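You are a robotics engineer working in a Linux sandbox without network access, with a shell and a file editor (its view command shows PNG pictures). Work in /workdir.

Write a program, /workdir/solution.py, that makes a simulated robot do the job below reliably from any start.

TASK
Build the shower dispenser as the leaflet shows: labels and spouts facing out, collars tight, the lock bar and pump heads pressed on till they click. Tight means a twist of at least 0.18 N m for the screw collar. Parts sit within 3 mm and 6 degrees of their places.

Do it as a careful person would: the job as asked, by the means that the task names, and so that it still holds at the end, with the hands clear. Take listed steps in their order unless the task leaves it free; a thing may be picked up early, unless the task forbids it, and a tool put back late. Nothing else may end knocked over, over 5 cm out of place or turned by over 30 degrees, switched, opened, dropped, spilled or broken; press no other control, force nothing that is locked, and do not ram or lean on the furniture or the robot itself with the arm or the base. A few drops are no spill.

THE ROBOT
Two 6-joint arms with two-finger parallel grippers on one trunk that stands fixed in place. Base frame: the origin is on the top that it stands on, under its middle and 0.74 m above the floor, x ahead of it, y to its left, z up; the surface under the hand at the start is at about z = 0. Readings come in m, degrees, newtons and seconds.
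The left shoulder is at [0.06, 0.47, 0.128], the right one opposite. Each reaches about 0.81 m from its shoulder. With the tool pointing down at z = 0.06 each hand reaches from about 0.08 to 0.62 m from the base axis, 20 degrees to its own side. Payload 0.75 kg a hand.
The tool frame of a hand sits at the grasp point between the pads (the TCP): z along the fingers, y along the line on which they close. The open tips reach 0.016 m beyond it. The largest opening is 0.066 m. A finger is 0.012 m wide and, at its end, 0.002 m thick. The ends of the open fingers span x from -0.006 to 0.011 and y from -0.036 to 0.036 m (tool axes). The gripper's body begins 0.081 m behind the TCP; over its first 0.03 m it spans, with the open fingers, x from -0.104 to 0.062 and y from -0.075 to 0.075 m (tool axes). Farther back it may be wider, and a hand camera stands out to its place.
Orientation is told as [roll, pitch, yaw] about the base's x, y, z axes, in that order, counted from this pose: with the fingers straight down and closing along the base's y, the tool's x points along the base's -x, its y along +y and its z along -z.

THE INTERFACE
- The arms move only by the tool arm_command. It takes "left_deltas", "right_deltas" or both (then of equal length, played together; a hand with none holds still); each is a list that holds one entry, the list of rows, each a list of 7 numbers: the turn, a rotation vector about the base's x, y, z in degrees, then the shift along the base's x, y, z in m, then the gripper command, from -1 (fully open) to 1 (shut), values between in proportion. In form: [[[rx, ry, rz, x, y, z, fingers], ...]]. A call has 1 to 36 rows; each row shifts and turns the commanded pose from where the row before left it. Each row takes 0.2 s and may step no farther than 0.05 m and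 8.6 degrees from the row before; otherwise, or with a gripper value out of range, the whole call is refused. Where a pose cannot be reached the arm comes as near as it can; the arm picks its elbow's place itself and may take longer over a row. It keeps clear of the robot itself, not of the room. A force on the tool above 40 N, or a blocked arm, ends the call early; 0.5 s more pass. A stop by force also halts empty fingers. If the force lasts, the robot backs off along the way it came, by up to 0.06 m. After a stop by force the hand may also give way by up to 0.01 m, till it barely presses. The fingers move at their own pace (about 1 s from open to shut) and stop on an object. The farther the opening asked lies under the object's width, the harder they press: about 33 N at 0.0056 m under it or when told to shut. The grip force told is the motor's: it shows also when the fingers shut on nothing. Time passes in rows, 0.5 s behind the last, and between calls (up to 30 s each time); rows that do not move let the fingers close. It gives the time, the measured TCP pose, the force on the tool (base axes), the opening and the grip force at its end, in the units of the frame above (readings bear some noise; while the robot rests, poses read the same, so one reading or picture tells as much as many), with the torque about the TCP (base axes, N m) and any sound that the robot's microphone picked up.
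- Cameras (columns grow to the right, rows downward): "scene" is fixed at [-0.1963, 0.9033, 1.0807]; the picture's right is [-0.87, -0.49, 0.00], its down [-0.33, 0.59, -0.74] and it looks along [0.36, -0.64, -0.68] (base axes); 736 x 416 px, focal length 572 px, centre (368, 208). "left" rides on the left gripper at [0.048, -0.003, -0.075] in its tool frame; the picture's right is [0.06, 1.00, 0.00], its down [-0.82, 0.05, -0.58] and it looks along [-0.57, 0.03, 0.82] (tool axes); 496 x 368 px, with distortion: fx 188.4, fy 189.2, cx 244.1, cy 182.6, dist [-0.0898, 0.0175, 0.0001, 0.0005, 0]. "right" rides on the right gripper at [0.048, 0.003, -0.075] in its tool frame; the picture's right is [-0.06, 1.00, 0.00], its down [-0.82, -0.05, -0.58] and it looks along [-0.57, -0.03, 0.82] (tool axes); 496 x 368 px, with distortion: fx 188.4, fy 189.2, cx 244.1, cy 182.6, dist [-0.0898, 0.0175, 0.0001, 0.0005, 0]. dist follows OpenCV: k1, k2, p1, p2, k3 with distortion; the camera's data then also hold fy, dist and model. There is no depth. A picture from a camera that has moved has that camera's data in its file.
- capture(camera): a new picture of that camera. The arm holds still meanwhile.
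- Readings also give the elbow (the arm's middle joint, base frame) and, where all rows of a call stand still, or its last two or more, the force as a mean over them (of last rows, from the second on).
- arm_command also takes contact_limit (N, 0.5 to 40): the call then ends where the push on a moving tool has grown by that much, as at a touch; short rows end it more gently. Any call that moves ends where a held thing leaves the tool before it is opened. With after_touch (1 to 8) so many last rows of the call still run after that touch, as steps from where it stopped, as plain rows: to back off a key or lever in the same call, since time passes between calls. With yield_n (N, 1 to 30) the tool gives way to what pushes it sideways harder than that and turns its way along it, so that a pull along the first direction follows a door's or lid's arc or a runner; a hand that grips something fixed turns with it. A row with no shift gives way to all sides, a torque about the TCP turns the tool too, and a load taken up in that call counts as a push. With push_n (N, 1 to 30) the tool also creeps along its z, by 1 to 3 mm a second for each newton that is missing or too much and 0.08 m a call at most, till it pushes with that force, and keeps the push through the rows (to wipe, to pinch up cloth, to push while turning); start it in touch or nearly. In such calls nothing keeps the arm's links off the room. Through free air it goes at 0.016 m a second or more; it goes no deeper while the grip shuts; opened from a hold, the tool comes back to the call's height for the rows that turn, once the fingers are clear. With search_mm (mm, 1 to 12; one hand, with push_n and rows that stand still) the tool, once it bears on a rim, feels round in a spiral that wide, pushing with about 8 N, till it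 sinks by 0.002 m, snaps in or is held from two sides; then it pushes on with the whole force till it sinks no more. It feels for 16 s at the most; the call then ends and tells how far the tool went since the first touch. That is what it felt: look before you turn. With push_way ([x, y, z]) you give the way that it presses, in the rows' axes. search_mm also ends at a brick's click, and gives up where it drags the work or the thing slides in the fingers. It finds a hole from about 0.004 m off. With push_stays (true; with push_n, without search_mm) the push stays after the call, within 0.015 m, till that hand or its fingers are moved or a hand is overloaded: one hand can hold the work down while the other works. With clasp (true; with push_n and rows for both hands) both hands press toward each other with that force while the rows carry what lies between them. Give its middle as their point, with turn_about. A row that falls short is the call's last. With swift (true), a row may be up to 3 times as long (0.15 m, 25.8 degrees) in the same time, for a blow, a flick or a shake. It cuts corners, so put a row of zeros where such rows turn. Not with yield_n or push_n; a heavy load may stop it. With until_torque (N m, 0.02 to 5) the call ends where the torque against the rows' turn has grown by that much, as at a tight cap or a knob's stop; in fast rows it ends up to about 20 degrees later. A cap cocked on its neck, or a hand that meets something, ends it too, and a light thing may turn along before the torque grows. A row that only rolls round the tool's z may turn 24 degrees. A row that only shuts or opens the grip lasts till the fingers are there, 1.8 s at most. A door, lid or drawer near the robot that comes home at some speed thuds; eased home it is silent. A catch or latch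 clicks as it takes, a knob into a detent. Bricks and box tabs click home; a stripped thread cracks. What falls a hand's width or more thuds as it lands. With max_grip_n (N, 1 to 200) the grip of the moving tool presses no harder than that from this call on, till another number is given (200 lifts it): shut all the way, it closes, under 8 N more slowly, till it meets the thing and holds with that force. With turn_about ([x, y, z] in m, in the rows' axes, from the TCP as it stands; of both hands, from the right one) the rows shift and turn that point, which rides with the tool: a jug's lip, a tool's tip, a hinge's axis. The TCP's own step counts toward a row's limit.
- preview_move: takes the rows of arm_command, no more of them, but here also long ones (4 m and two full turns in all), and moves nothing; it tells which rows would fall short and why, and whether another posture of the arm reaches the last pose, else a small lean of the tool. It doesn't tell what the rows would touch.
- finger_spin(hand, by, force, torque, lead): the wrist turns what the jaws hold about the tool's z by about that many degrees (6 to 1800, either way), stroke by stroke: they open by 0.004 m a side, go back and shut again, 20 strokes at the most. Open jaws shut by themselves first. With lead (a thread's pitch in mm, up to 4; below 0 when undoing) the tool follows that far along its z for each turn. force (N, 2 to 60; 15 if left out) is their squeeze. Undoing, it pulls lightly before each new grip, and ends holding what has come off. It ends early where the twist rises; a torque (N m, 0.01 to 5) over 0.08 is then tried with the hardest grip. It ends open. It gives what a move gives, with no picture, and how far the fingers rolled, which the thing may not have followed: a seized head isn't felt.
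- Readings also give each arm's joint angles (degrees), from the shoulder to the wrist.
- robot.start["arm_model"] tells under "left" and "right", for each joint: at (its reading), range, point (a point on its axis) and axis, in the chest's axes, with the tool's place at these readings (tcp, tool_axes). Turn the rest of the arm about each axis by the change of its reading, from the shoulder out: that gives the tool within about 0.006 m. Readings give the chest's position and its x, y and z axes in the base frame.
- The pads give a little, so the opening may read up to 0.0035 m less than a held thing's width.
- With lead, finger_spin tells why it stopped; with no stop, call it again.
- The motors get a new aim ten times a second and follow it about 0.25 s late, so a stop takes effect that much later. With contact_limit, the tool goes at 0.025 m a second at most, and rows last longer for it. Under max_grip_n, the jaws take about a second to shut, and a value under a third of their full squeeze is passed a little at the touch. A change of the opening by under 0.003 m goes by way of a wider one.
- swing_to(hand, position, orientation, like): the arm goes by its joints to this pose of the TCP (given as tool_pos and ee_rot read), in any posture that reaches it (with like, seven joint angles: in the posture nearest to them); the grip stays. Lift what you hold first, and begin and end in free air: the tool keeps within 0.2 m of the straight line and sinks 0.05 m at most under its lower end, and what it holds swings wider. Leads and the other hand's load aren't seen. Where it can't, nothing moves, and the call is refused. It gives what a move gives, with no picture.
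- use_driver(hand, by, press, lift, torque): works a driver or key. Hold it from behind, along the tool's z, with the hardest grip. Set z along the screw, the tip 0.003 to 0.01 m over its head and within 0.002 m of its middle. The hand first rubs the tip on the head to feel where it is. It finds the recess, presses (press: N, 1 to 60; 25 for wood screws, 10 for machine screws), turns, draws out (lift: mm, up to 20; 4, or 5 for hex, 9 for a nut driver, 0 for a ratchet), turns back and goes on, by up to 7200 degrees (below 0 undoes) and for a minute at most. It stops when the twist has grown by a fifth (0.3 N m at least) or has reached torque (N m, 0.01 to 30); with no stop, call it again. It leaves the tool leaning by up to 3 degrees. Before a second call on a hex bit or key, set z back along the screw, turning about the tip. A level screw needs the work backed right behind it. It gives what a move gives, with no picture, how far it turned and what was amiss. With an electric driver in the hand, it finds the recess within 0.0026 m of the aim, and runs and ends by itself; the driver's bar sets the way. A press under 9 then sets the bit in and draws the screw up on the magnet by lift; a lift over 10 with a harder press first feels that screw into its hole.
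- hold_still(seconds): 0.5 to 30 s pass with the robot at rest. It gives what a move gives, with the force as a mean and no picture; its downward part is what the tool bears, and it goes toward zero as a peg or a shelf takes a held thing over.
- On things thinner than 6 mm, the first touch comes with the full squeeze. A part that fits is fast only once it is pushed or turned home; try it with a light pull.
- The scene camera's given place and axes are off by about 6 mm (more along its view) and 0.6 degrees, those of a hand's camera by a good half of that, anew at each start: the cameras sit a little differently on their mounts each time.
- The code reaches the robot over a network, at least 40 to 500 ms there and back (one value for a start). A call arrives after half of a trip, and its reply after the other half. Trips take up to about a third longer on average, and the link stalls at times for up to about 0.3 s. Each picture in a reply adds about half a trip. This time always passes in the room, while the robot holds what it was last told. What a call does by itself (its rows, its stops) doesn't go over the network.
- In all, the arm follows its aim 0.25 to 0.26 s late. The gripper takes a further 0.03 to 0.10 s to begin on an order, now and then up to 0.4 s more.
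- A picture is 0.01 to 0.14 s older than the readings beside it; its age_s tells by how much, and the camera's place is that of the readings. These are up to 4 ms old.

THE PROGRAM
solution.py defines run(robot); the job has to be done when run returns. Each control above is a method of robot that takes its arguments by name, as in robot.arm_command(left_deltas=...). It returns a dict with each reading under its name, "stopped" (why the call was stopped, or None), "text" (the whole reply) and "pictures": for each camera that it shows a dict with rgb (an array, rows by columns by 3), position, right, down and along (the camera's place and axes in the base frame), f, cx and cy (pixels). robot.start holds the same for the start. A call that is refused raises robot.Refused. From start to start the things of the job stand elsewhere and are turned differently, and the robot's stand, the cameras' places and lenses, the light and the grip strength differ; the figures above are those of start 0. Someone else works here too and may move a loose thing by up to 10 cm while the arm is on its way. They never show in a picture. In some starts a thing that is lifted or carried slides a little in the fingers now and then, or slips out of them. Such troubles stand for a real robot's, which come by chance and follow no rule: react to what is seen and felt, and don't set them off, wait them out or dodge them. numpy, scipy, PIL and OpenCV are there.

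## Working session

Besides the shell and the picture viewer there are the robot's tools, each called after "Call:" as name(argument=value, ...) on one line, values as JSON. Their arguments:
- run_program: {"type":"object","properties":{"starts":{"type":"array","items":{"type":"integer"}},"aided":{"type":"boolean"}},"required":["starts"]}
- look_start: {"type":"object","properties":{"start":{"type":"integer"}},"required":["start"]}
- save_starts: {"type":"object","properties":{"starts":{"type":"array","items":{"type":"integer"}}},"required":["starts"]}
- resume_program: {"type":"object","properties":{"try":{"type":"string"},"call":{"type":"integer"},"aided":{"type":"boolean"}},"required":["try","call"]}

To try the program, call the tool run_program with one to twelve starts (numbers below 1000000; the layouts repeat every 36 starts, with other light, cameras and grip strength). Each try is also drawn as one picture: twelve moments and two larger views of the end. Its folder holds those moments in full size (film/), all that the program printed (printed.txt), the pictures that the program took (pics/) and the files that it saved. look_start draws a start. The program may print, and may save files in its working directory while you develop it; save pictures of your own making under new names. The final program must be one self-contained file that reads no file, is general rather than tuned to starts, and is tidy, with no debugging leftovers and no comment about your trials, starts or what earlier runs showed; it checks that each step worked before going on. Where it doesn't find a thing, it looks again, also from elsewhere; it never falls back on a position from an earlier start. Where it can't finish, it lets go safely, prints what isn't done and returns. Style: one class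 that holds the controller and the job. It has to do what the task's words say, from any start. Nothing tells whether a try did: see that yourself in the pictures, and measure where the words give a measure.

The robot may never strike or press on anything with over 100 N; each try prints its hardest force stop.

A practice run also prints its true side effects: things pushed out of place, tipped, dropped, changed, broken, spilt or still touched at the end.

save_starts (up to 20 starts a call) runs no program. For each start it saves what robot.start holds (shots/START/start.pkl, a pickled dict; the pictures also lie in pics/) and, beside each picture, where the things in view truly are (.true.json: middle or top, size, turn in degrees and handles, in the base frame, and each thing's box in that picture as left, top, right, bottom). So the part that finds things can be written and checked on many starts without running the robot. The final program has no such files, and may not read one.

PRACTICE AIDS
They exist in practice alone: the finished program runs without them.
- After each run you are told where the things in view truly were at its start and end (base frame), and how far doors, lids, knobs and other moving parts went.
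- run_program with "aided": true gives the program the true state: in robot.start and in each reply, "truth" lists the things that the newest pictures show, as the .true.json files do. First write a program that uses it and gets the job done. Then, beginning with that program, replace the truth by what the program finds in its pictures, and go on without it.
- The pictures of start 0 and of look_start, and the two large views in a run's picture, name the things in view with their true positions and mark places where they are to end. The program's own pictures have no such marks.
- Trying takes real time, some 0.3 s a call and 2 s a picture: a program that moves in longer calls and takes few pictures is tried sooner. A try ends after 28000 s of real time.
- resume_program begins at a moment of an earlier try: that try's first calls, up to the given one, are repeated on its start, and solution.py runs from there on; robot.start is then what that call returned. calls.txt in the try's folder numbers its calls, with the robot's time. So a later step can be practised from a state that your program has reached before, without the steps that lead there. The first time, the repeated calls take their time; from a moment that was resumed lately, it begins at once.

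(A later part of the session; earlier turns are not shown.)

```bash
cd /workdir; cat src/o_move.py
```

```text
    # -- choosing moves

    def place_of(self, kind, bay):
        """Where a part of a bay belongs and what it sits on there, or None while that is missing."""
        if kind in BAYS or kind == "bar":
            return self.cradle.pose @ frame(POST_TOP * UP if kind == "bar" else (0, BAYS[kind], CRADLE_FLOOR)), self.cradle
        seat = self.built.get((bay if kind == "pump" else "pump", bay))
        height = {"pump": BOTTLE_TOP, "collar": THREAD_START, "head": HEAD_SEAT}[kind]
        return seat and (upright(carry(seat.pose, height * UP), yaw_of(self.cradle.pose)), seat)

    def free_seats(self, kind):
        """The empty places, other than the table, where a thing of a kind can sit."""
        places = [self.place_of(kind, bay) for bay in (BAYS if INVENTORY[kind] > 1 else [kind])] if kind in PARTS else []
        if kind == "pump":
            places += [(rack.pose @ frame((0, k * RACK_PITCH, RACK_TOP)), rack) for rack in self.every("rack") for k in (-1, 0, 1)]
        taken = [thing.pose for thing in self.every(kind) if all(thing is not arm.held for arm in self.arms.values())]
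        return [place for place in places if place and all(apart(place[0], pose) > 0.02 for pose in taken)]

    def spots(self, thing):
        """Places where a thing can wait: poses, each with the thing that it would sit on."""
        if thing.kind == "pump":
            return self.free_seats("pump")
        poses = upright(self.random.uniform((0.08, -0.4, 0), (0.48, 0.4, 0), (1500, 3)), self.random.uniform(-np.pi, np.pi, 1500))
        balls = PARTS[thing.kind].balls
        points = carry(poses, balls[:, :3]).reshape(-1, 3)
        room = np.min([distance_to(gather([other]), points) for other in self.obstacles(thing)[1:]], 0).reshape(len(poses), -1)
        poses = poses[(room - balls[:, 3]).min(1) > 0.025]
        poses = poses[np.argsort(np.abs(poses[:, 1, 3]) * self.random.uniform(0, 1, len(poses)) ** 2)]
        propped = [rest.pose @ frame(shift + (0, REST_LENGTH / 2, REST_TOP)) for rest in self.every("rest") if thing.kind == "bar"
                   for shift in np.r_[[FOOT], lattice([-0.011, 0.011], [-0.016, 0.016], [0])]]
        return [(pose, None) for pose in [*propped, *poses[:60]]]

    def grasp_costs(self, thing, pose, seat, among=True):
        """For each arm, how awkward each grasp is with the thing at a pose."""
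        handling, pose = PARTS[thing.kind], raised(pose, max(-pose[2, 3], 0))
        things, grasps = self.obstacles(thing) + [Record(shape=thing.shape, pose=pose)], handling.grasps
        places, cants = (pose @ grasps.tool @ frame(PINCH))[:, :3, 3], np.abs(grasps.tool[:, 2, 1])
        balanced = np.linalg.norm((places - carry(pose, handling.balls[:, :3].mean(0)))[:, :2], axis=1) < 0.04
        bumps = cdist(places, self.bumps).min(1, initial=np.inf)
        risks = np.where(among & balanced, grasps.risk if seat else 10 * cants + 6 * ramp(bumps, 0.009, 0.003), np.inf)
        costs = {hand: risks + self.restless * self.random.uniform(0, 1, len(grasps)) for hand in self.arms}
        for hand, arm in self.arms.items():
            for opening in np.unique(grasps.opening[np.isfinite(costs[hand])]):
                alike = np.isfinite(costs[hand]) & (grasps.opening == opening)
                costs[hand][alike] += column_costs(arm, pose @ grasps.tool[alike], opening, handling.rise if seat else HOVER, things)
        return costs

    def best_move(self, thing, taking, leaving):
        options = [Record(arm=arm, cost=cost, take=take, leave=leave) for hand, arm in self.arms.items()
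                   for cost, take, leave in [pair_grasps(PARTS[thing.kind], taking[hand], leaving[hand])]]
        return min(options, key=lambda option: option.cost)

    def plan_move(self, thing, goal, seat):
        """The next move that brings a thing toward its goal: straight there, or to a place between."""
        taking, leaving = self.grasp_costs(thing, thing.pose, thing.seat), self.grasp_costs(thing, goal, seat)
        best = self.best_move(thing, taking, leaving)
        best.goal, best.seat = goal, seat
        sides = PARTS[thing.kind].sides
        useful = np.isfinite([*taking.values(), *leaving.values()]).any(0).reshape(-1, sides).any(1).repeat(sides)
        for spot, under in self.spots(thing) if best.cost > RELAY_COST + 1 else []:
            there = self.grasp_costs(thing, spot, under, useful)
            first = self.best_move(thing, taking, there)
            first.cost += RELAY_COST + self.best_move(thing, there, leaving).cost
            if first.cost < best.cost:
                best, first.goal, first.seat = first, spot, under
        if not np.isfinite(best.cost):
            self.lose(thing, f"no grasp brings the {thing.kind} to its place")
        return best

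    # -- handling

    def reach_for(self, arm, thing, grasp, hover, point=PINCH):
        """Comes down to a grasp with the fingers open, and makes sure twice that the thing is there."""
        self.travel(arm, motor_joints(arm, raised(thing.pose @ grasp, hover)))
        for height in (0.02, 0.011):
            fit = self.sight(thing, self.look(arm))
            if fit.match < GOOD_MATCH:
                self.lose(thing, f"the {thing.kind} is not where it was")
            thing.pose = upright(fit.pose[:3, 3], yaw_of(thing.pose)) if thing.kind == "collar" else fit.pose
            target = thing.pose @ grasp
            self.settle(arm, raised(target, self.miss(arm, target, point)[1]), point, 0.004, 3)
            self.glide(arm, raised(target, height))
        left = self.lower(arm, target, point, 0.005)
        if left > 0.004:
            self.bumps = np.vstack([self.bumps, carry(target, PINCH)])
            raise Setback(f"the fingers were held up over the {thing.kind}")
        if left > 0.0008:
            self.rise(arm, 0.001)
            target = raised(target, left + 0.001)
        self.settle(arm, target, point, 0.001, 3)

    def pick(self, arm, thing, grasp):
        """Takes a thing from above and lifts it clear; if it slides in the fingers, puts it back."""
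        arm.asked = grasp.opening
        self.reach_for(arm, thing, grasp.tool, HOVER)
        self.shut_fingers(arm)
        if not -0.007 < arm.opening - grasp.width < 0.003:
            self.lose(thing, f"the fingers missed the {thing.kind}")
        arm.held, arm.hold, arm.hold_match = thing, inverse(self.tool(arm)) @ thing.pose, 1
        arm.hold[1, 3] -= (arm.hold @ grasp.tool)[1, 3]
        arm.grasp, arm.taken, place, seat, thing.seat = grasp, arm.hold, thing.pose, thing.seat, None
        self.rise(arm, PARTS[thing.kind].rise if seat else 0.03)
        self.check_hold(arm)
        if seat is None and (inverse(arm.taken) @ arm.hold)[2, 3] < -0.005:
            self.put(arm, place, None, strict=False)
            raise Setback(f"the {thing.kind} slid in the fingers")

    def vantage(self, arm, above, point):
        """Joint angles near a pose above a seat from which the held thing hides little of the seat."""
        local = carry(inverse(above), point)
        way = unit(above[:3, 0] * (1, 1, 0))
        shift = np.clip((local[0] - 0.036) / (above[:3, 0] @ way), -0.04, 0.03)
        joints = motor_joints(arm, shifted(above, np.outer(shift * np.linspace(0, 1, 9), way)))
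        fine = (joint_margin(joints) > 5 * DEG) & (clearance(arm, joints, self.balls(arm), self.obstacles(arm.held)) > 0.003)
        return joints[np.cumprod(fine[1:]).sum()]

    def approach(self, arm, goal, seat, strict):
        """Carries the held thing over its goal and looks at both. Gives the goal as it was seen."""
        rise = PARTS[arm.held.kind].rise if seat else HOVER
        self.travel(arm, self.vantage(arm, raised(goal @ inverse(arm.hold), rise + 0.004), goal[:3, 3]),
                    high=seat is not None or arm.held.kind in BAYS)
        view, sound = self.check_hold(arm)
        room = clearance(arm, motor_joints(arm, goal[None] @ inverse(arm.hold)), BODY_BALLS, self.obstacles(arm.held))
        if strict and not (sound and room > 0):
            raise Setback(f"the {arm.held.kind} sits badly in the fingers")
        if seat is not None:
            fit = self.sight(seat, view)
            if fit.match > 0.45 and fit.seen > 12:
                goal = shifted(goal, (fit.pose @ inverse(seat.pose) @ goal - goal)[:3, 3])
        self.glide(arm, raised(goal @ inverse(arm.hold), rise))
        return goal

    def insert(self, arm, goal, strict):
        """Steers the held thing down through its gates and into its seat. Tells whether it got there."""
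        handling, self.sounds, passed = PARTS[arm.held.kind], [], None
        for top, bottom, corners, within in handling.gates:
            if not self.check_hold(arm)[1] and strict:
                return False
            target, points = goal @ inverse(arm.hold), carry(arm.hold, corners)
            if passed is not None and self.miss(arm, target, carry(arm.hold, passed))[0] > 0.009:
                return False
            if self.miss(arm, target, points)[1] > top + 0.01 and self.glide(arm, raised(target, top + 0.004)):
                return False
            self.settle(arm, raised(target, top), points, within, 5)
            left = self.lower(arm, raised(target, bottom - 0.001), points, 0.005 if bottom else 0.0035)
            if bottom and left > 0.006:
                return False
            passed = corners
        if not self.feel_in(arm, target, points, handling.play):
            return False
        for force in (10, 15, 19) if handling.clicks else ():
            if not self.heard("snap") and self.miss(arm, target, points)[1] > -0.003:
                self.press(arm, force)
        return self.heard("snap") or not handling.clicks

    def feel_in(self, arm, target, points, play):
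        """While a rim holds the thing up, lifts it a little and tries beside. Tells whether it sank in."""
        axes = turn(2, yaw_of(self.tool(arm)))
        centre, hops, least = target, [], np.inf
        for _ in range(24):
            left = self.miss(arm, target, points)[1]
            if left < play or self.heard("snap"):
                return True
            if left < least - 0.0025:
                shift = np.mean(np.reshape(carry(self.tool(arm), points) - carry(target, points), (-1, 3)), 0)
                centre, hops, least = shifted(target, shift * (1, 1, 0)), list(HOPS), left
            if not hops:
                break
            spot = shifted(centre, axes @ hops.pop(0))
            self.rise(arm, 0.003)
            self.settle(arm, raised(spot, left + 0.003), points, 0.0004, 4)
            self.lower(arm, raised(spot, -0.001), points, 0.003)
        return False

    def put(self, arm, goal, seat, strict=True):
        """Sets the held thing on the table or into a seat, lets go and checks that it is there."""
        thing = arm.held
        for _ in range(3):
            seen = self.approach(arm, goal, seat, strict)
            if seat is None:
                self.glide(arm, raised(seen @ inverse(arm.hold), 0.012))
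                self.lower(arm, raised(seen @ inverse(arm.hold), -0.003), stride=0.003)
                break
            if self.insert(arm, seen, strict):
                break
            self.anchor(arm)
            if self.heard("snap"):
                break
            self.rise(arm, PARTS[thing.kind].rise - self.miss(arm, seen @ inverse(arm.hold))[1])
        else:
            raise Setback(f"the {thing.kind} does not go into its place")
        arm.held, thing.pose, thing.seat = None, goal, seat
        self.open_fingers(arm, arm.grasp.opening)
        self.rise(arm, 0.05 if seat else HOVER)
        self.confirm(thing, fast=seat is not None and PARTS[thing.kind].clicks)

    def put_aside(self, arm):
        """Sets down what an arm holds, at the handiest place where it can wait."""
        thing, handling, options = arm.held, PARTS[arm.held.kind], []
        for spot, seat in self.spots(thing):
            goals = spot @ upright((0, 0, 0), np.arange(0, 360, 15 if seat else 360) * DEG)
            costs = column_costs(arm, raised(goals @ inverse(arm.hold), 0 if seat else 0.012), arm.grasp.opening,
                                 handling.rise if seat else HOVER, self.obstacles(thing))
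            options.append((costs.min() + 5 * apart(spot, self.tool(arm)), goals[costs.argmin()], seat))
        cost, goal, seat = min(options, key=lambda option: option[0], default=(np.inf, None, None))
        if not np.isfinite(cost):
            raise Setback(f"there is no place to set the {thing.kind} down")
        self.put(arm, goal, seat, strict=False)

    def let_go(self, arm):
        """Lowers what an arm holds onto whatever lies beneath it, and opens the fingers."""
        self.lower(arm, raised(self.tool(arm), -(self.tool(arm) @ arm.hold)[2, 3]), stride=0.005)
        arm.held = None
        self.open_fingers(arm, arm.grasp.opening)
        self.rise(arm, 0.05)

    def recover(self):
        """Brings both hands, empty, into free air."""
        for arm in self.arms.values():
            if arm.held is not None:
                self.anchor(arm)
                self.put_aside(arm)
            elif np.abs(arm.joints - PARKED[arm.hand]).max() > 10 * DEG:
                self.open_fingers(arm, min(max(arm.asked, arm.opening + 0.012, 0.03), OPEN))
                self.rise(arm, np.clip(0.22 - self.tool(arm)[2, 3], 0.005, 0.05))

    # -- the job

    def sits_right(self, thing, goal):
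        error = step_between(goal, thing.pose)
        askew = 0 if thing.kind not in BAYS else abs(error[2]) if thing.faced else np.pi
        return thing.seat is not None and apart(thing.pose, goal) < 0.008 and error[5] < 0.0035 and max(askew, lean_of(thing.pose)) < 5 * DEG

    def install(self, kind, bay):
        """Brings a part to its place in a bay, by way of a place between where it must. Gives the part."""
        for _ in range(6):
            if (kind, bay) in self.built:
                return self.built[kind, bay]
            if kind in self.last_seen or not self.loose(kind):
                self.seek(kind)
            goal, seat = self.place_of(kind, bay)
            thing = max(self.loose(kind), key=lambda one: one.pose[1, 3] + 9 * (apart(one.pose, goal) < 0.02)
                        + self.restless * self.random.uniform())
            if kind in BAYS and not thing.faced and lean_of(thing.pose) < 45 * DEG:
                self.face(thing)
            if not self.sits_right(thing, goal):
                move = self.plan_move(thing, goal, seat)
                self.pick(move.arm, thing, move.take)
                self.put(move.arm, move.goal @ move.leave.tool @ inverse(move.take.tool), move.seat)
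            if self.sits_right(thing, goal):
                self.built[kind, bay] = thing
        raise Setback(f"the {kind} does not come to sit right")

    def fit_bottle(self, bay):
        """Stands a bottle in its bay and checks that its label faces out."""
        bottle = self.install(bay, bay)
        self.views = self.views[-1:]
        self.face(bottle)
        if abs(wrapped(yaw_of(bottle.pose) - yaw_of(self.cradle.pose))) > 45 * DEG:
            del self.built[bay, bay]
            raise Setback(f"the {bay} bottle's label does not face out")

    def fit_collar(self, bay):
        """Sets a collar on a neck and screws it down, stroke by stroke, till it is tight."""
        collar = self.install("collar", bay)
        grips = tool_at(COLLAR_GRIP * UP, np.arange(0, 360, 5) * DEG)
        options = [(arm, grip, motor_joints(arm, raised(upright(collar.pose[:3, 3]) @ grip, 0.025)))
                   for arm in self.arms.values() for grip in grips]
        arm, grip, _ = max(options, key=lambda option: min(option[2][2], 60 * DEG) - abs(option[2][5] + STROKE_END))
        arm.asked, collar.pose = COLLAR_OPENING, upright(collar.pose[:3, 3])
        self.reach_for(arm, collar, grip, 0.025, FOOT)
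        start, lowest = arm.joints[5], self.place_of("collar", bay)[0][2, 3] - THREAD_LENGTH
        for _ in range(12):
            if not collar.snug:
                self.screw(arm, collar, start, lowest)
            elif self.tighten(arm, collar):
                self.rise(arm, 0.035)
                collar.seat.shape = SHAPES["capped"]
                self.confirm(collar, fast=True)
                if collar.pose[2, 3] > lowest + 0.004:
                    raise Setback("the collar is tight but not down")
                return
        self.lose(collar, "the collar does not take the thread")

    def screw(self, arm, collar, start, lowest):
        """Gives a collar one long stroke with a light grip, sinking with its thread, and notes if it runs up snug."""
        self.roll(arm, start - arm.joints[5], 8 * DEG)
        self.grip_collar(arm, collar, 0.001, 15 if collar.turned < 400 * DEG else 20)
        stroke = STROKE_END - start
        sink = np.clip(collar.pose[2, 3] - lowest, 0, THREAD_PITCH * stroke / (2 * np.pi))
        stiff = self.roll(arm, stroke, 7.5 * DEG, sink, until_torque=SNUG) or arm.twist > SNUG + 0.02
        turned = arm.joints[5] - start
        collar.turned, collar.pose = collar.turned + turned, raised(collar.pose, -sink * turned / stroke)
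        collar.snug = stiff and (collar.turned > 600 * DEG or turned < 60 * DEG)
        self.release_collar(arm, collar)

    def collar_grip(self, arm, collar):
        return tool_at(carry(collar.pose, COLLAR_GRIP * UP), yaw_of(self.tool(arm)) - np.pi)

    def grip_collar(self, arm, collar, offset, force):
        """Looks at the collar between the open fingers and grips it, this far from the roll's axis."""
        fit = self.sight(collar, self.look(arm))
        if fit.match > GOOD_MATCH:
            collar.pose = upright(fit.pose[:3, 3])
        self.settle(arm, self.collar_grip(arm, collar) @ frame((-offset, 0, 0)), FOOT)
        self.shut_fingers(arm, force)
        if abs(arm.opening - 2 * COLLAR_RADIUS + 0.001) > 0.004:
            raise Setback("the fingers missed the collar")

    def release_collar(self, arm, collar):
        """Opens the fingers and, if they have crept aside, centres them on the collar again."""
        self.open_fingers(arm, COLLAR_OPENING)
        aside = self.miss(arm, self.collar_grip(arm, collar), FOOT)[0]
        if aside > 0.011:
            raise Setback("the fingers came off the collar")
        if aside > 0.0045:
            self.settle(arm, self.collar_grip(arm, collar), FOOT, 0.002, 3)

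    def tighten(self, arm, collar):
        """Turns a collar slowly with the pads' middle and the full grip.

        It is tight when it stops the turn twice with the twist wanted, or bears that twist while the fingers slip.
        """
        self.roll(arm, min(80 * DEG - arm.joints[5], -10 * DEG), 8 * DEG)
        self.grip_collar(arm, collar, 0.0025, 200)
        tight = all("torque" in (self.roll(arm, angle, 1.2 * DEG, until_torque=TIGHT) or "") for angle in (42 * DEG, 24 * DEG))
        tight, collar.snug = tight or arm.twist > TIGHT, tight or arm.twist > SNUG + 0.04
        self.release_collar(arm, collar)
        return tight

    def fit_head(self, bay):
        """Presses a pump head on, looks where its spout points and, if need be, turns it to face out."""
        head = self.install("head", bay)
        for _ in range(5):
            view = self.look_at(carry(head.pose, SPOUT), UP, 0.13)
            fit = self.sight(head, view)
            if fit.match < GOOD_MATCH:
                continue
            head.pose = upright(head.pose[:3, 3], yaw_of(aim_spout(view, fit.pose)))
            error = wrapped(yaw_of(self.cradle.pose) - yaw_of(head.pose))
            if abs(error) < 3.2 * DEG:
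                return
            costs = self.grasp_costs(head, head.pose, head.seat)
            move = self.best_move(head, costs, costs)
            move.arm.asked = move.take.opening
            self.reach_for(move.arm, head, move.take.tool, HOVER)
            self.shut_fingers(move.arm)
            goal = nudged(head.pose, np.r_[UP * error, FOOT])
            self.glide(move.arm, goal @ inverse(head.pose) @ self.tool(move.arm))
            head.pose = goal
            self.open_fingers(move.arm, move.take.opening)
            self.rise(move.arm, 0.05)
        raise Setback("the spout does not face out")

    def insist(self, step, tries=8):
        """Does a step, and again after each setback. Tells whether it was done."""
        for attempt in range(tries):
            self.restless = 0.25 * attempt
            try:
                if attempt:
                    self.recover()
                step()
                return True
            except (Setback, self.robot.Refused) as setback:
                print("Setback:", setback)
        return False

    def build(self):
        steps = [("looking over the table", self.survey)]
        steps += [(f"finding the {kind}", partial(self.locate, kind)) for kind in ("rack", *BAYS)]
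        steps += [(f"the {bay} bottle", partial(self.fit_bottle, bay)) for bay in BAYS]
        steps += [(f"the {bay} bottle's pump", partial(self.install, "pump", bay)) for bay in BAYS]
        steps += [(f"the {bay} bottle's collar", partial(self.fit_collar, bay)) for bay in BAYS]
        steps += [("the lock bar", partial(self.install, "bar", "bar"))]
        steps += [(f"the {bay} bottle's pump head", partial(self.fit_head, bay)) for bay in BAYS]
        while steps and self.insist(steps[0][1]):
            steps.pop(0)
        if steps and not self.insist(self.recover, 2):
            for arm in self.arms.values():
                if arm.held is not None:
                    self.insist(partial(self.let_go, arm), 1)
        self.insist(self.park, 3)
        print("Not done: " + ", ".join(name for name, _ in steps) if steps else "The dispenser is built.")

    def park(self):
        for arm in self.arms.values():
            if np.abs(arm.joints - PARKED[arm.hand]).max() > 10 * DEG:
                self.travel_alone(arm, PARKED[arm.hand])


def run(robot):
    DispenserBuilder(robot).build()
```

```bash
cd /workdir; cat src/m_ctl.py src/n_see.py
```

```text
# ------------------------------------------------------ controller and job

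PARKED = {hand: joints_for(hand, tool_at((0.3, 0.5 * side, 0.27), -90 * DEG * side)) for hand, side in SIDE.items()}
SURVEY = [(0.3, 0.5, 0.235, -90, 0), (0.3, 0.34, 0.235, -90, 0), (0.28, 0.18, 0.235, -90, 0), (0.27, 0.03, 0.235, -90, 0),
          (0.25, -0.04, 0.235, -85, 22), (0.2, 0.05, 0.27, -150, -15), (0.3, 0.1, 0.235, -170, 0), (0.2, 0.3, 0.235, -170, 0),
          (0.17, 0.22, 0.235, -20, 0), (0.27, 0.05, 0.235, 0, 0), (0.33, 0.1, 0.27, 0, 25), (0.42, 0.2, 0.235, 0, 10),
          (0.42, 0.45, 0.235, 0, 10), (0.22, 0.62, 0.25, 140, 0)]
INVENTORY = {"leaflet": 1, "rack": 1, "pump": 3, "orange": 1, "green": 1, "white": 1, "bar": 1, "rest": 1, "collar": 3, "head": 3}
BAYS = {"orange": BAY_PITCH, "white": 0.0, "green": -BAY_PITCH}
RELAY_COST = 3.0
TOUCH, BUMP, SNUG, TIGHT = 5.5, 20, 0.08, 0.26
COLLAR_GRIP, COLLAR_OPENING, STROKE_END = 0.0145, 0.048, 125 * DEG


class Setback(Exception):
    """A step did not work as planned."""


class DispenserBuilder:
    """Drives the two arms and builds the dispenser."""

    def __init__(self, robot):
        self.robot = robot
        self.arms = {hand: Record(hand=hand, offsets=np.zeros(6), mount=CAMERA_MOUNT[hand], foot=np.eye(4), table=None,
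                                  lead=np.zeros(6), asked=OPEN, held=None) for hand in SIDE}
        self.things, self.views, self.sounds, self.built, self.last_seen = [], [], [], {}, {}
        self.bumps = np.zeros((0, 3))
        self.random, self.restless = np.random.default_rng(0), 0.0
        self.note(robot.start)

    # -- readings

    def note(self, reading):
        """Takes in a reply's readings. Gives why the call was stopped, if it was."""
        self.reading = reading
        for hand, arm in self.arms.items():
            axes = Rotation.from_euler("xyz", reading[hand + "_ee_rot"], degrees=True).as_matrix() @ TOOL_DOWN
            arm.joints = joints_for(hand, frame(reading[hand + "_tool_pos"], axes))
            arm.opening, arm.force = reading[hand + "_opening"], np.array(reading[hand + "_force"])
            arm.twist = abs(reading[hand + "_torque"][2])
        self.sounds += [str(reading["heard"])] if reading.get("heard") else []
        return reading.get("stopped")

    def heard(self, sound):
        return any(sound in one for one in self.sounds)

    def tool(self, arm):
        return true_tool(arm, arm.joints)

    def picture(self, arm):
        shot = self.robot.capture(camera=arm.hand)["pictures"][arm.hand]
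        left, _, right = np.linalg.svd(np.c_[shot["right"], shot["down"], shot["along"]])
        told = frame(shot["position"], left @ right) @ inverse(CAMERA_MOUNT[arm.hand])
        view = Record(hand=arm.hand, image=np.array(shot["rgb"], np.uint8), joints=joints_for(arm.hand, told),
                      opening=arm.opening, dist=np.array(shot["dist"]), focal=np.array([shot["f"], shot["fy"]]),
                      centre=np.array([shot["cx"], shot["cy"]]))
        settle_view(view, arm)
        if arm.table is not None:
            view.colours = colour_maps(view.image, arm.table)
        return view

    # -- motion

    def anchor(self, arm, joints=None):
        """Aims an arm by an absolute command (by default where it is), so that its aim is known."""
        if joints is None:
            joints = arm.joints + np.mean(joint_slack(arm.hand, arm.joints), 0)
        pose = tool_pose(arm.hand, joints)
        angles = Rotation.from_matrix(pose[:3, :3] @ TOOL_DOWN).as_euler("xyz", degrees=True)
        try:
            self.note(self.robot.swing_to(hand=arm.hand, position=pose[:3, 3].tolist(), orientation=angles.tolist(),
                                          like=np.insert(joints / DEG * MIRROR[arm.hand], 2, 0).tolist()))
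            arm.lead = joints - arm.joints
        except self.robot.Refused:
            arm.lead = np.clip(arm.lead, *joint_slack(arm.hand, arm.joints))

    def follow(self, arm, path, **options):
        """Runs the joints through a path, a row for each entry, leading them by their slack."""
        path = np.vstack([arm.joints, path])
        low, high = joint_slack(arm.hand, path)
        leads = [arm.lead]
        for step, below, above in zip(np.diff(path, axis=0), low[1:], high[1:]):
            leads.append(np.where(step > 0.03 * DEG, above, np.where(step < -0.03 * DEG, below, np.clip(leads[-1], below, above))))
        return self.aim(arm, np.vstack([path[0] + leads[1], path[1:] + leads[1:]]), **options)

    def aim(self, arm, aims, **options):
        """Sends the joints' aim through some values, a row for each, and keeps track of its lead."""
        aims = np.vstack([arm.joints + arm.lead, aims])
        poses = tool_pose(arm.hand, np.vstack([aims[0]] + [spaced(arm.hand, pair, 0.047, 8.3 * DEG)[1:] for pair in zip(aims, aims[1:])]))
        stopped = self.send(arm, [step_between(a, b) for a, b in zip(poses, poses[1:])] + [np.zeros(6)], **options)
        if not stopped:
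            arm.lead = aims[-1] - arm.joints
        return stopped

    def send(self, arm, steps, **options):
        """Sends steps of the commanded pose, with the fingers at the opening last asked for."""
        rows = [[*(step[:3] / DEG).tolist(), *step[3:].tolist(), float(np.clip(1 - 2 * arm.asked / OPEN, -1, 1))]
                for step in steps]
        for first in range(0, len(rows), 36):
            stopped = self.note(self.robot.arm_command(**{arm.hand + "_deltas": [rows[first:first + 36]]}, **options))
            if stopped:
                arm.lead = np.zeros(6)
            if arm.held is not None and "left the tool" in (stopped or ""):
                self.note(self.robot.hold_still(seconds=1))
            if arm.held is not None and arm.opening < 0.003:
                thing, arm.held = arm.held, None
                thing.pose = self.tool(arm) @ arm.hold
                self.lose(thing, f"the {thing.kind} slipped out of the fingers")
            if stopped:
                return stopped
        return None

    def glide(self, arm, pose):
        """Moves the tool straight to a pose, or as far as it reaches; on the way down, slowly and only till a bump."""
        start = self.tool(arm)
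        step = step_between(start, pose)
        pace, options = (0.005, {"contact_limit": BUMP}) if step[5] < -0.006 else (0.012, {})
        rows = int(np.ceil(max(np.linalg.norm(step[3:]) / pace, np.linalg.norm(step[:3]) / (5 * DEG), 1)))
        path = motor_joints(arm, np.array([nudged(start, step * (k + 1) / rows) for k in range(rows)]))
        path = path[:np.cumprod(joint_margin(path) > min(joint_margin(arm.joints), 0) - 2 * DEG).sum()]
        return self.follow(arm, path, **options) if len(path) else None

    def correct(self, arm, pose, point=PINCH):
        """Takes one careful step toward a pose, judged at a point of the tool."""
        point = np.reshape(point, (-1, 3)).mean(0)
        now = self.tool(arm) @ frame(point)
        error = step_between(now, pose @ frame(point))
        sinking = abs(error[5]) > 0.0018
        weights = 1 / np.array([DEG, DEG, DEG, 0.0002, 0.0002, 0.0003 if sinking else 0.001])
        damping = 1 / (np.array([1, 3, 3, 1.5, 3, 3] if sinking else [1, 0.25, 0.3, 1.5, 1, 3]) * DEG)
        slope = weights[:, None] * np.array([step_between(now, true_tool(arm, arm.joints + 1e-5 * one) @ frame(point)) / 1e-5
                                             for one in np.eye(6)]).T
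        change = np.linalg.solve(slope.T @ slope + np.diag(damping ** 2), slope.T @ (error * weights * [0.7, 0.7, 0.7, 0.7, 0.7, 1]))
        low, high = joint_slack(arm.hand, arm.joints)
        slack = np.where(change > 0, np.maximum(high - arm.lead, 0), np.minimum(low - arm.lead, 0))
        change += slack * (0.5 * ramp(np.abs(change), 0.03 * DEG, 0.1 * DEG) + 0.4 * ramp(np.abs(change), 0.2 * DEG, 0.6 * DEG))
        return self.aim(arm, arm.joints + arm.lead + np.outer([0.5, 1], change))

    def miss(self, arm, pose, point=PINCH):
        """How far a point of the tool is from where a pose would put it: sideways, and above it."""
        error = np.reshape(carry(self.tool(arm), point) - carry(pose, point), (-1, 3))
        return np.linalg.norm(error[:, :2], axis=1).max(), error[:, 2].mean()

    def settle(self, arm, pose, point=PINCH, within=0.0006, tries=6):
        for _ in range(tries):
            aside, above = self.miss(arm, pose, point)
            if aside < within and abs(above) < 0.002 or np.linalg.norm(arm.force) > 22:
                return
            self.correct(arm, pose, point)

    def lower(self, arm, pose, point=PINCH, stride=0.004):
        """Steers down to a pose in short strides till it is there, touches or clicks. Gives the height left."""
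        stalls, sounds, unloaded = 0, len(self.sounds), np.inf
        while stalls < 2 and len(self.sounds) == sounds:
            above, unloaded = self.miss(arm, pose, point)[1], min(unloaded, max(arm.force[2], 0))
            if above < 0.0008 or self.correct(arm, raised(pose, max(above - stride, min(above - 0.002, 0))), point):
                break
            sunk = above - self.miss(arm, pose, point)[1]
            stalls = stalls + 1 if sunk < 0.0006 else 0
            if sunk < stride / 2 and arm.force[2] > unloaded + TOUCH:
                break
        return self.miss(arm, pose, point)[1]

    def press(self, arm, force):
        """Pushes straight down with a force."""
        self.send(arm, np.zeros((10, 6)), push_n=force, push_way=[0, 0, -1])
        arm.lead = np.zeros(6)

    def roll(self, arm, angle, pace, sink=0.0, **options):
        """Rolls the tool by so much in each row while it sinks. Gives why it was stopped, if it was."""
        shares = np.linspace(0, 1, int(abs(angle) / pace) + 2)[1:, None]
        path = motor_joints(arm, shifted(self.tool(arm), -sink * shares * UP))
        path[:, 5:] += angle * shares
        return self.follow(arm, path, **options)

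    def shut_fingers(self, arm, force=200):
        arm.asked = 0
        self.send(arm, [np.zeros(6)], max_grip_n=force)

    def open_fingers(self, arm, opening):
        """Opens the fingers; the robot may shift the arm's aim as it lets go, so that is set anew."""
        arm.asked = opening
        self.send(arm, [np.zeros(6)], max_grip_n=200)
        self.anchor(arm)

    def rise(self, arm, height):
        self.glide(arm, raised(self.tool(arm), height))

    def obstacles(self, but=None):
        return FIXTURES + [thing for thing in self.things if thing is not but]

    def balls(self, arm):
        """The hand, with what it holds."""
        if arm.held is None:
            return hand_balls(max(arm.opening, arm.asked))
        balls = PARTS[arm.held.kind].balls
        return np.vstack([hand_balls(arm.opening), np.c_[carry(arm.hold, balls[:, :3]), balls[:, 3]]])

    def sweep(self, arm, corners, pace=0.036):
        """Goes from corner to corner through joint space, the slower the nearer it passes something."""
        for corner in corners:
            path = spaced(arm.hand, [arm.joints, corner], 0.002, 0.4 * DEG)[1:]
            room = clearance(arm, path, self.balls(arm), self.obstacles(arm.held))
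            clock = np.cumsum(0.002 / np.interp(room, [0.006, 0.022], [0.006, pace]))
            if self.follow(arm, path[np.diff(np.ceil(clock / clock[-1] * np.ceil(clock[-1])), append=np.inf) > 0]):
                raise Setback(f"the {arm.hand} arm was stopped on its way")
            if np.abs(arm.lead - np.clip(arm.lead, *joint_slack(arm.hand, arm.joints))).max() > 2.5 * DEG:
                self.anchor(arm)

    def travel(self, arm, joints, high=True):
        """Goes round all known things to some joint angles; the other arm makes room first."""
        for other in self.arms.values():
            if other is not arm and np.abs(other.joints - PARKED[other.hand]).max() > 10 * DEG:
                self.travel_alone(other, PARKED[other.hand])
        self.travel_alone(arm, joints, high)

    def travel_alone(self, arm, joints, high=True):
        corners = plan_path(arm, joints, self.balls(arm), self.obstacles(arm.held), high, self.random)
        if corners is None:
            raise Setback(f"the {arm.hand} arm finds no free way")
        self.sweep(arm, corners[1:], 0.036 if arm.held is None else 0.026)

    # -- seeing

    def survey(self):
        """Looks over the table with both hands, calibrates the arms and finds the things."""
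        self.views, shift = [], self.random.uniform(-0.03, 0.03, 3) * (1, 1, 0) * min(self.restless, 1)
        for arm in self.arms.values():
            self.anchor(arm, PARKED[arm.hand])
        for arm in self.arms.values():
            side, views = SIDE[arm.hand], []
            for x, y, z, yaw, lean in SURVEY:
                self.sweep(arm, [joints_for(arm.hand, tool_at(shift + (x, y * side, z), yaw * side * DEG, lean * DEG))])
                views.append(self.picture(arm))
            self.sweep(arm, [PARKED[arm.hand]])
            arm.table = np.median([table_colour(view.image) for view in views], 0)
            arm.fingers = sight_fingers(views[:7]) or sight_fingers(views)
            if arm.fingers is None:
                raise Setback(f"the {arm.hand} camera does not show its fingers")
            arm.mount, arm.lens = inverse(arm.fingers.seen), views[0]
            for view in views:
                view.colours = colour_maps(view.image, arm.table)
                settle_view(view, arm)
            self.views += views
        self.cradle = calibrate_on_cradle(self.arms, self.views)
        if self.cradle is None:
            raise Setback("the cradle was not found")
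        self.add(self.cradle)
        for kind in INVENTORY:
            self.collect(kind)

    def add(self, thing, seat=None):
        thing.seat, thing.faced, thing.turned, thing.snug = seat, False, 0.0, False
        self.things.append(thing)

    def lose(self, thing, why):
        """Forgets where a thing is, and the pictures that show where it was."""
        self.things = [other for other in self.things if other is not thing]
        self.built = {place: other for place, other in self.built.items() if other is not thing}
        self.last_seen[thing.kind], self.views = thing.pose, []
        raise Setback(why)

    def every(self, *kinds):
        return [thing for thing in self.things if thing.kind in kinds]

    def loose(self, kind):
        return [thing for thing in self.every(kind) if all(thing is not other for other in self.built.values())]

    def collect(self, kind):
        """Adds what the pictures show of the things of a kind that are still missing."""
        for pose, seat in self.free_seats(kind) if len(self.every(kind)) < INVENTORY[kind] else []:
            thing = fit_thing(kind, pose, self.views, self.things, seat)
            if convincing(thing) and thing.match > 0.65 and apart(thing.pose, pose) < 0.005:
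                self.add(thing, seat)
        if kind != "pump" and len(self.every(kind)) < INVENTORY[kind]:
            for thing in find(kind, self.views, self.things, INVENTORY[kind] - len(self.every(kind))):
                self.add(thing)
        if kind in FALLEN and kind in self.last_seen and not self.every(kind):
            thing = find_fallen(kind, self.views, self.things)
            if thing is not None:
                self.add(thing)

    def seek(self, kind):
        """Looks for a missing thing: round the place where it was last, then all over the table."""
        points = lattice(np.arange(*TABLE[:2], 0.02), np.arange(*TABLE[2:], 0.02), [0.012])
        points = np.vstack([points] + [carry(pose, SHAPES[kind].edges[::3, :3]) for pose, _ in self.free_seats(kind)])
        points = points[distance_to(gather(self.obstacles()), points) > 0.004]
        odds, known = np.full(len(points), 0.004), len(self.every(kind))
        if kind in self.last_seen:
            odds += np.exp(-np.linalg.norm(points[:, :2] - self.last_seen[kind][:2, 3], axis=1) / 0.05)
        for view in self.views:
            odds *= 1 - 0.8 * coverage(view, points, self.obstacles())
        for _ in range(16):
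            self.collect(kind)
            if len(self.every(kind)) > known:
                self.last_seen.pop(kind, None)
                return
            view = self.look_at(self.random.choice(points, 80, p=odds / odds.sum()))
            odds *= 1 - 0.8 * coverage(view, points, self.obstacles())
        raise Setback(f"the {kind} was not found")

    def locate(self, kind):
        if not self.every(kind):
            self.seek(kind)

    def look(self, arm):
        """Takes a picture and keeps it among the recent ones."""
        view = self.picture(arm)
        if arm.held is None:
            self.views = self.views[-34:] + [view]
        return view

    def look_at(self, points, normals=(0, 0, 0), distance=0.2):
        """Pictures some points from the best place that a free hand can reach."""
        normals = np.broadcast_to(normals, points.shape)
        options = [(arm, *choose_look(arm, arm.lens, points, normals, self.obstacles(), hand_balls(OPEN), distance, self.random))
                   for arm in self.arms.values() if arm.held is None]
        arm, joints, worth = max(options, key=lambda option: option[2])
        if worth == 0:
            raise Setback("no hand can look there")
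        arm.asked = OPEN
        self.travel(arm, joints)
        return self.look(arm)

    def face(self, bottle):
        """Finds a bottle's label, by further looks if need be, and turns its frame to suit."""
        for _ in range(4):
            scores = label_scores(bottle, self.views, self.things)
            marks, faces = label_marks(bottle)
            if label_face(scores) is not None:
                bottle.pose, bottle.faced = faces[label_face(scores)], True
                return
            unsure = np.flatnonzero(~(scores < 0.35)) if not (scores < 0.35).all() else range(4)
            self.look_at(np.vstack([np.vstack(marks[k])[::9] for k in unsure]),
                         np.vstack([np.tile(-faces[k, :3, 0], (len(np.vstack(marks[k])[::9]), 1)) for k in unsure]))
        self.lose(bottle, f"the {bottle.kind} bottle's label was not found")

    def sight(self, thing, view):
        """Where one picture puts a thing, going from the thing that it sits on."""
        others = [other for other in self.things if other is not thing]
        poses, slack = [thing.pose], on_table(0.004, 5 * DEG, 0.3 * DEG, 0.0008)
        if thing.kind in ("cradle", "rack"):
            slack = on_table(0.002, 0.4 * DEG, 0.3 * DEG, 0.0015)
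        elif thing.seat is not None:
            under = self.sight(thing.seat, view)
            if under.match > 0.5 and under.seen > 15:
                poses.insert(0, under.pose @ inverse(thing.seat.pose) @ thing.pose)
            slack = (on_table(0.0015, 3 * DEG, 2 * DEG, 0.003) if thing.kind == "collar"
                     else on_table(0.002, 6 * DEG, 0.7 * DEG, 0.0006))
        elif thing.kind == "bar":
            slack = on_table(0.004, 3 * DEG, 2 * DEG, 0.002)
        starts = [pose @ upright(FOOT, yaw * DEG) for pose in poses for yaw in (0, -9, 9, -18, 18)] if thing.kind == "head" else poses[:1]
        return max((fit_pose(Record(shape=thing.shape, pose=start), [view], slack, others, (9, 6, 4, 3, 2, 1.5, 1.5)) for start in starts),
                   key=lambda fit: fit.proof)

    def confirm(self, thing, fast=False):
        """Updates a thing's pose from the hand over it, or from elsewhere. A fast thing stays on its seat's axis; another is lost if unseen."""
        fit = self.sight(thing, self.look(min(self.arms.values(), key=lambda arm: apart(self.tool(arm), thing.pose))))
        if fit.match < GOOD_MATCH or fit.seen < 12:
            fit = self.sight(thing, self.look_at(carry(thing.pose, thing.shape.edges[:, :3]), distance=0.15 if thing.seat else 0.2))
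        if fit.match >= GOOD_MATCH:
            thing.pose = shifted(fit.pose, (thing.pose - fit.pose)[:3, 3] * (fast, fast, 0))
        elif not fast:
            self.lose(thing, f"the {thing.kind} is not where it was put")

    def sight_held(self, arm, view):
        """Finds how a thing is held from the hand's camera: as before, unless a slide fits clearly better.

        A head's reflections spoil its apparent size, so its depth in the fingers is hardly judged anew.
        """
        thing, pinch, give = arm.held, view.tool @ frame(PINCH), 0.15 if arm.held.kind == "head" else 1
        lever = np.kron(np.eye(2), pinch[:3, :3]) * (1, 1, 1, 1, 1, give)
        lever[3:, :3] = np.cross(pinch[:3, :3].T, (view.tool @ arm.hold)[:3, 3] - pinch[:3, 3]).T

        def fit_from(slide, slack, reaches=(7, 5, 3.5, 2.5, 2, 1.5, 1.5)):
            pose = raised(pinch @ frame(axes=turn(1, slide[0])) @ frame(-PINCH) @ arm.hold @ frame(axes=turn(2, slide[1])), -give * slide[2])
            return fit_pose(Record(shape=thing.shape, pose=pose), [view], lever * np.square(slack) @ lever.T, reaches=reaches)

        def merit(fit):
            swing = np.linalg.norm(step_between(view.tool @ arm.hold, fit.pose)[:3] * (1, 1, 0.4))
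            return fit.proof - 3 * swing / np.ptp(thing.shape.edges[:, :3], axis=0).max()

        best = max(fit_from(np.zeros(3), FIRM_HOLD, (2.5, 2, 1.5, 1.5)), fit_from(np.zeros(3), FIRM_HOLD), key=merit)
        for enough, slides in SLIDES if best.match < max(arm.hold_match - 0.06, 0.68) else ():
            if best.match < enough:
                slid = max((fit_from(slide, LOOSE_HOLD) for slide in slides), key=merit)
                best = slid if merit(slid) > merit(best) + 4 else best
        if best.match > 0.5:
            arm.hold, arm.hold_match = inverse(view.tool) @ best.pose, best.match
        thing.pose = view.tool @ arm.hold
        return best

    def check_hold(self, arm):
        """Looks at the held thing. Gives the picture, and whether it shows the thing sitting much as it was taken."""
        view = self.look(arm)
        fit = self.sight_held(arm, view)
        if fit.match <= 0.5:
            self.rise(arm, 0.015)
            view = self.look(arm)
            fit = self.sight_held(arm, view)
        return view, fit.match > 0.5 and lean_of(inverse(arm.taken) @ arm.hold) < 14 * DEG
```

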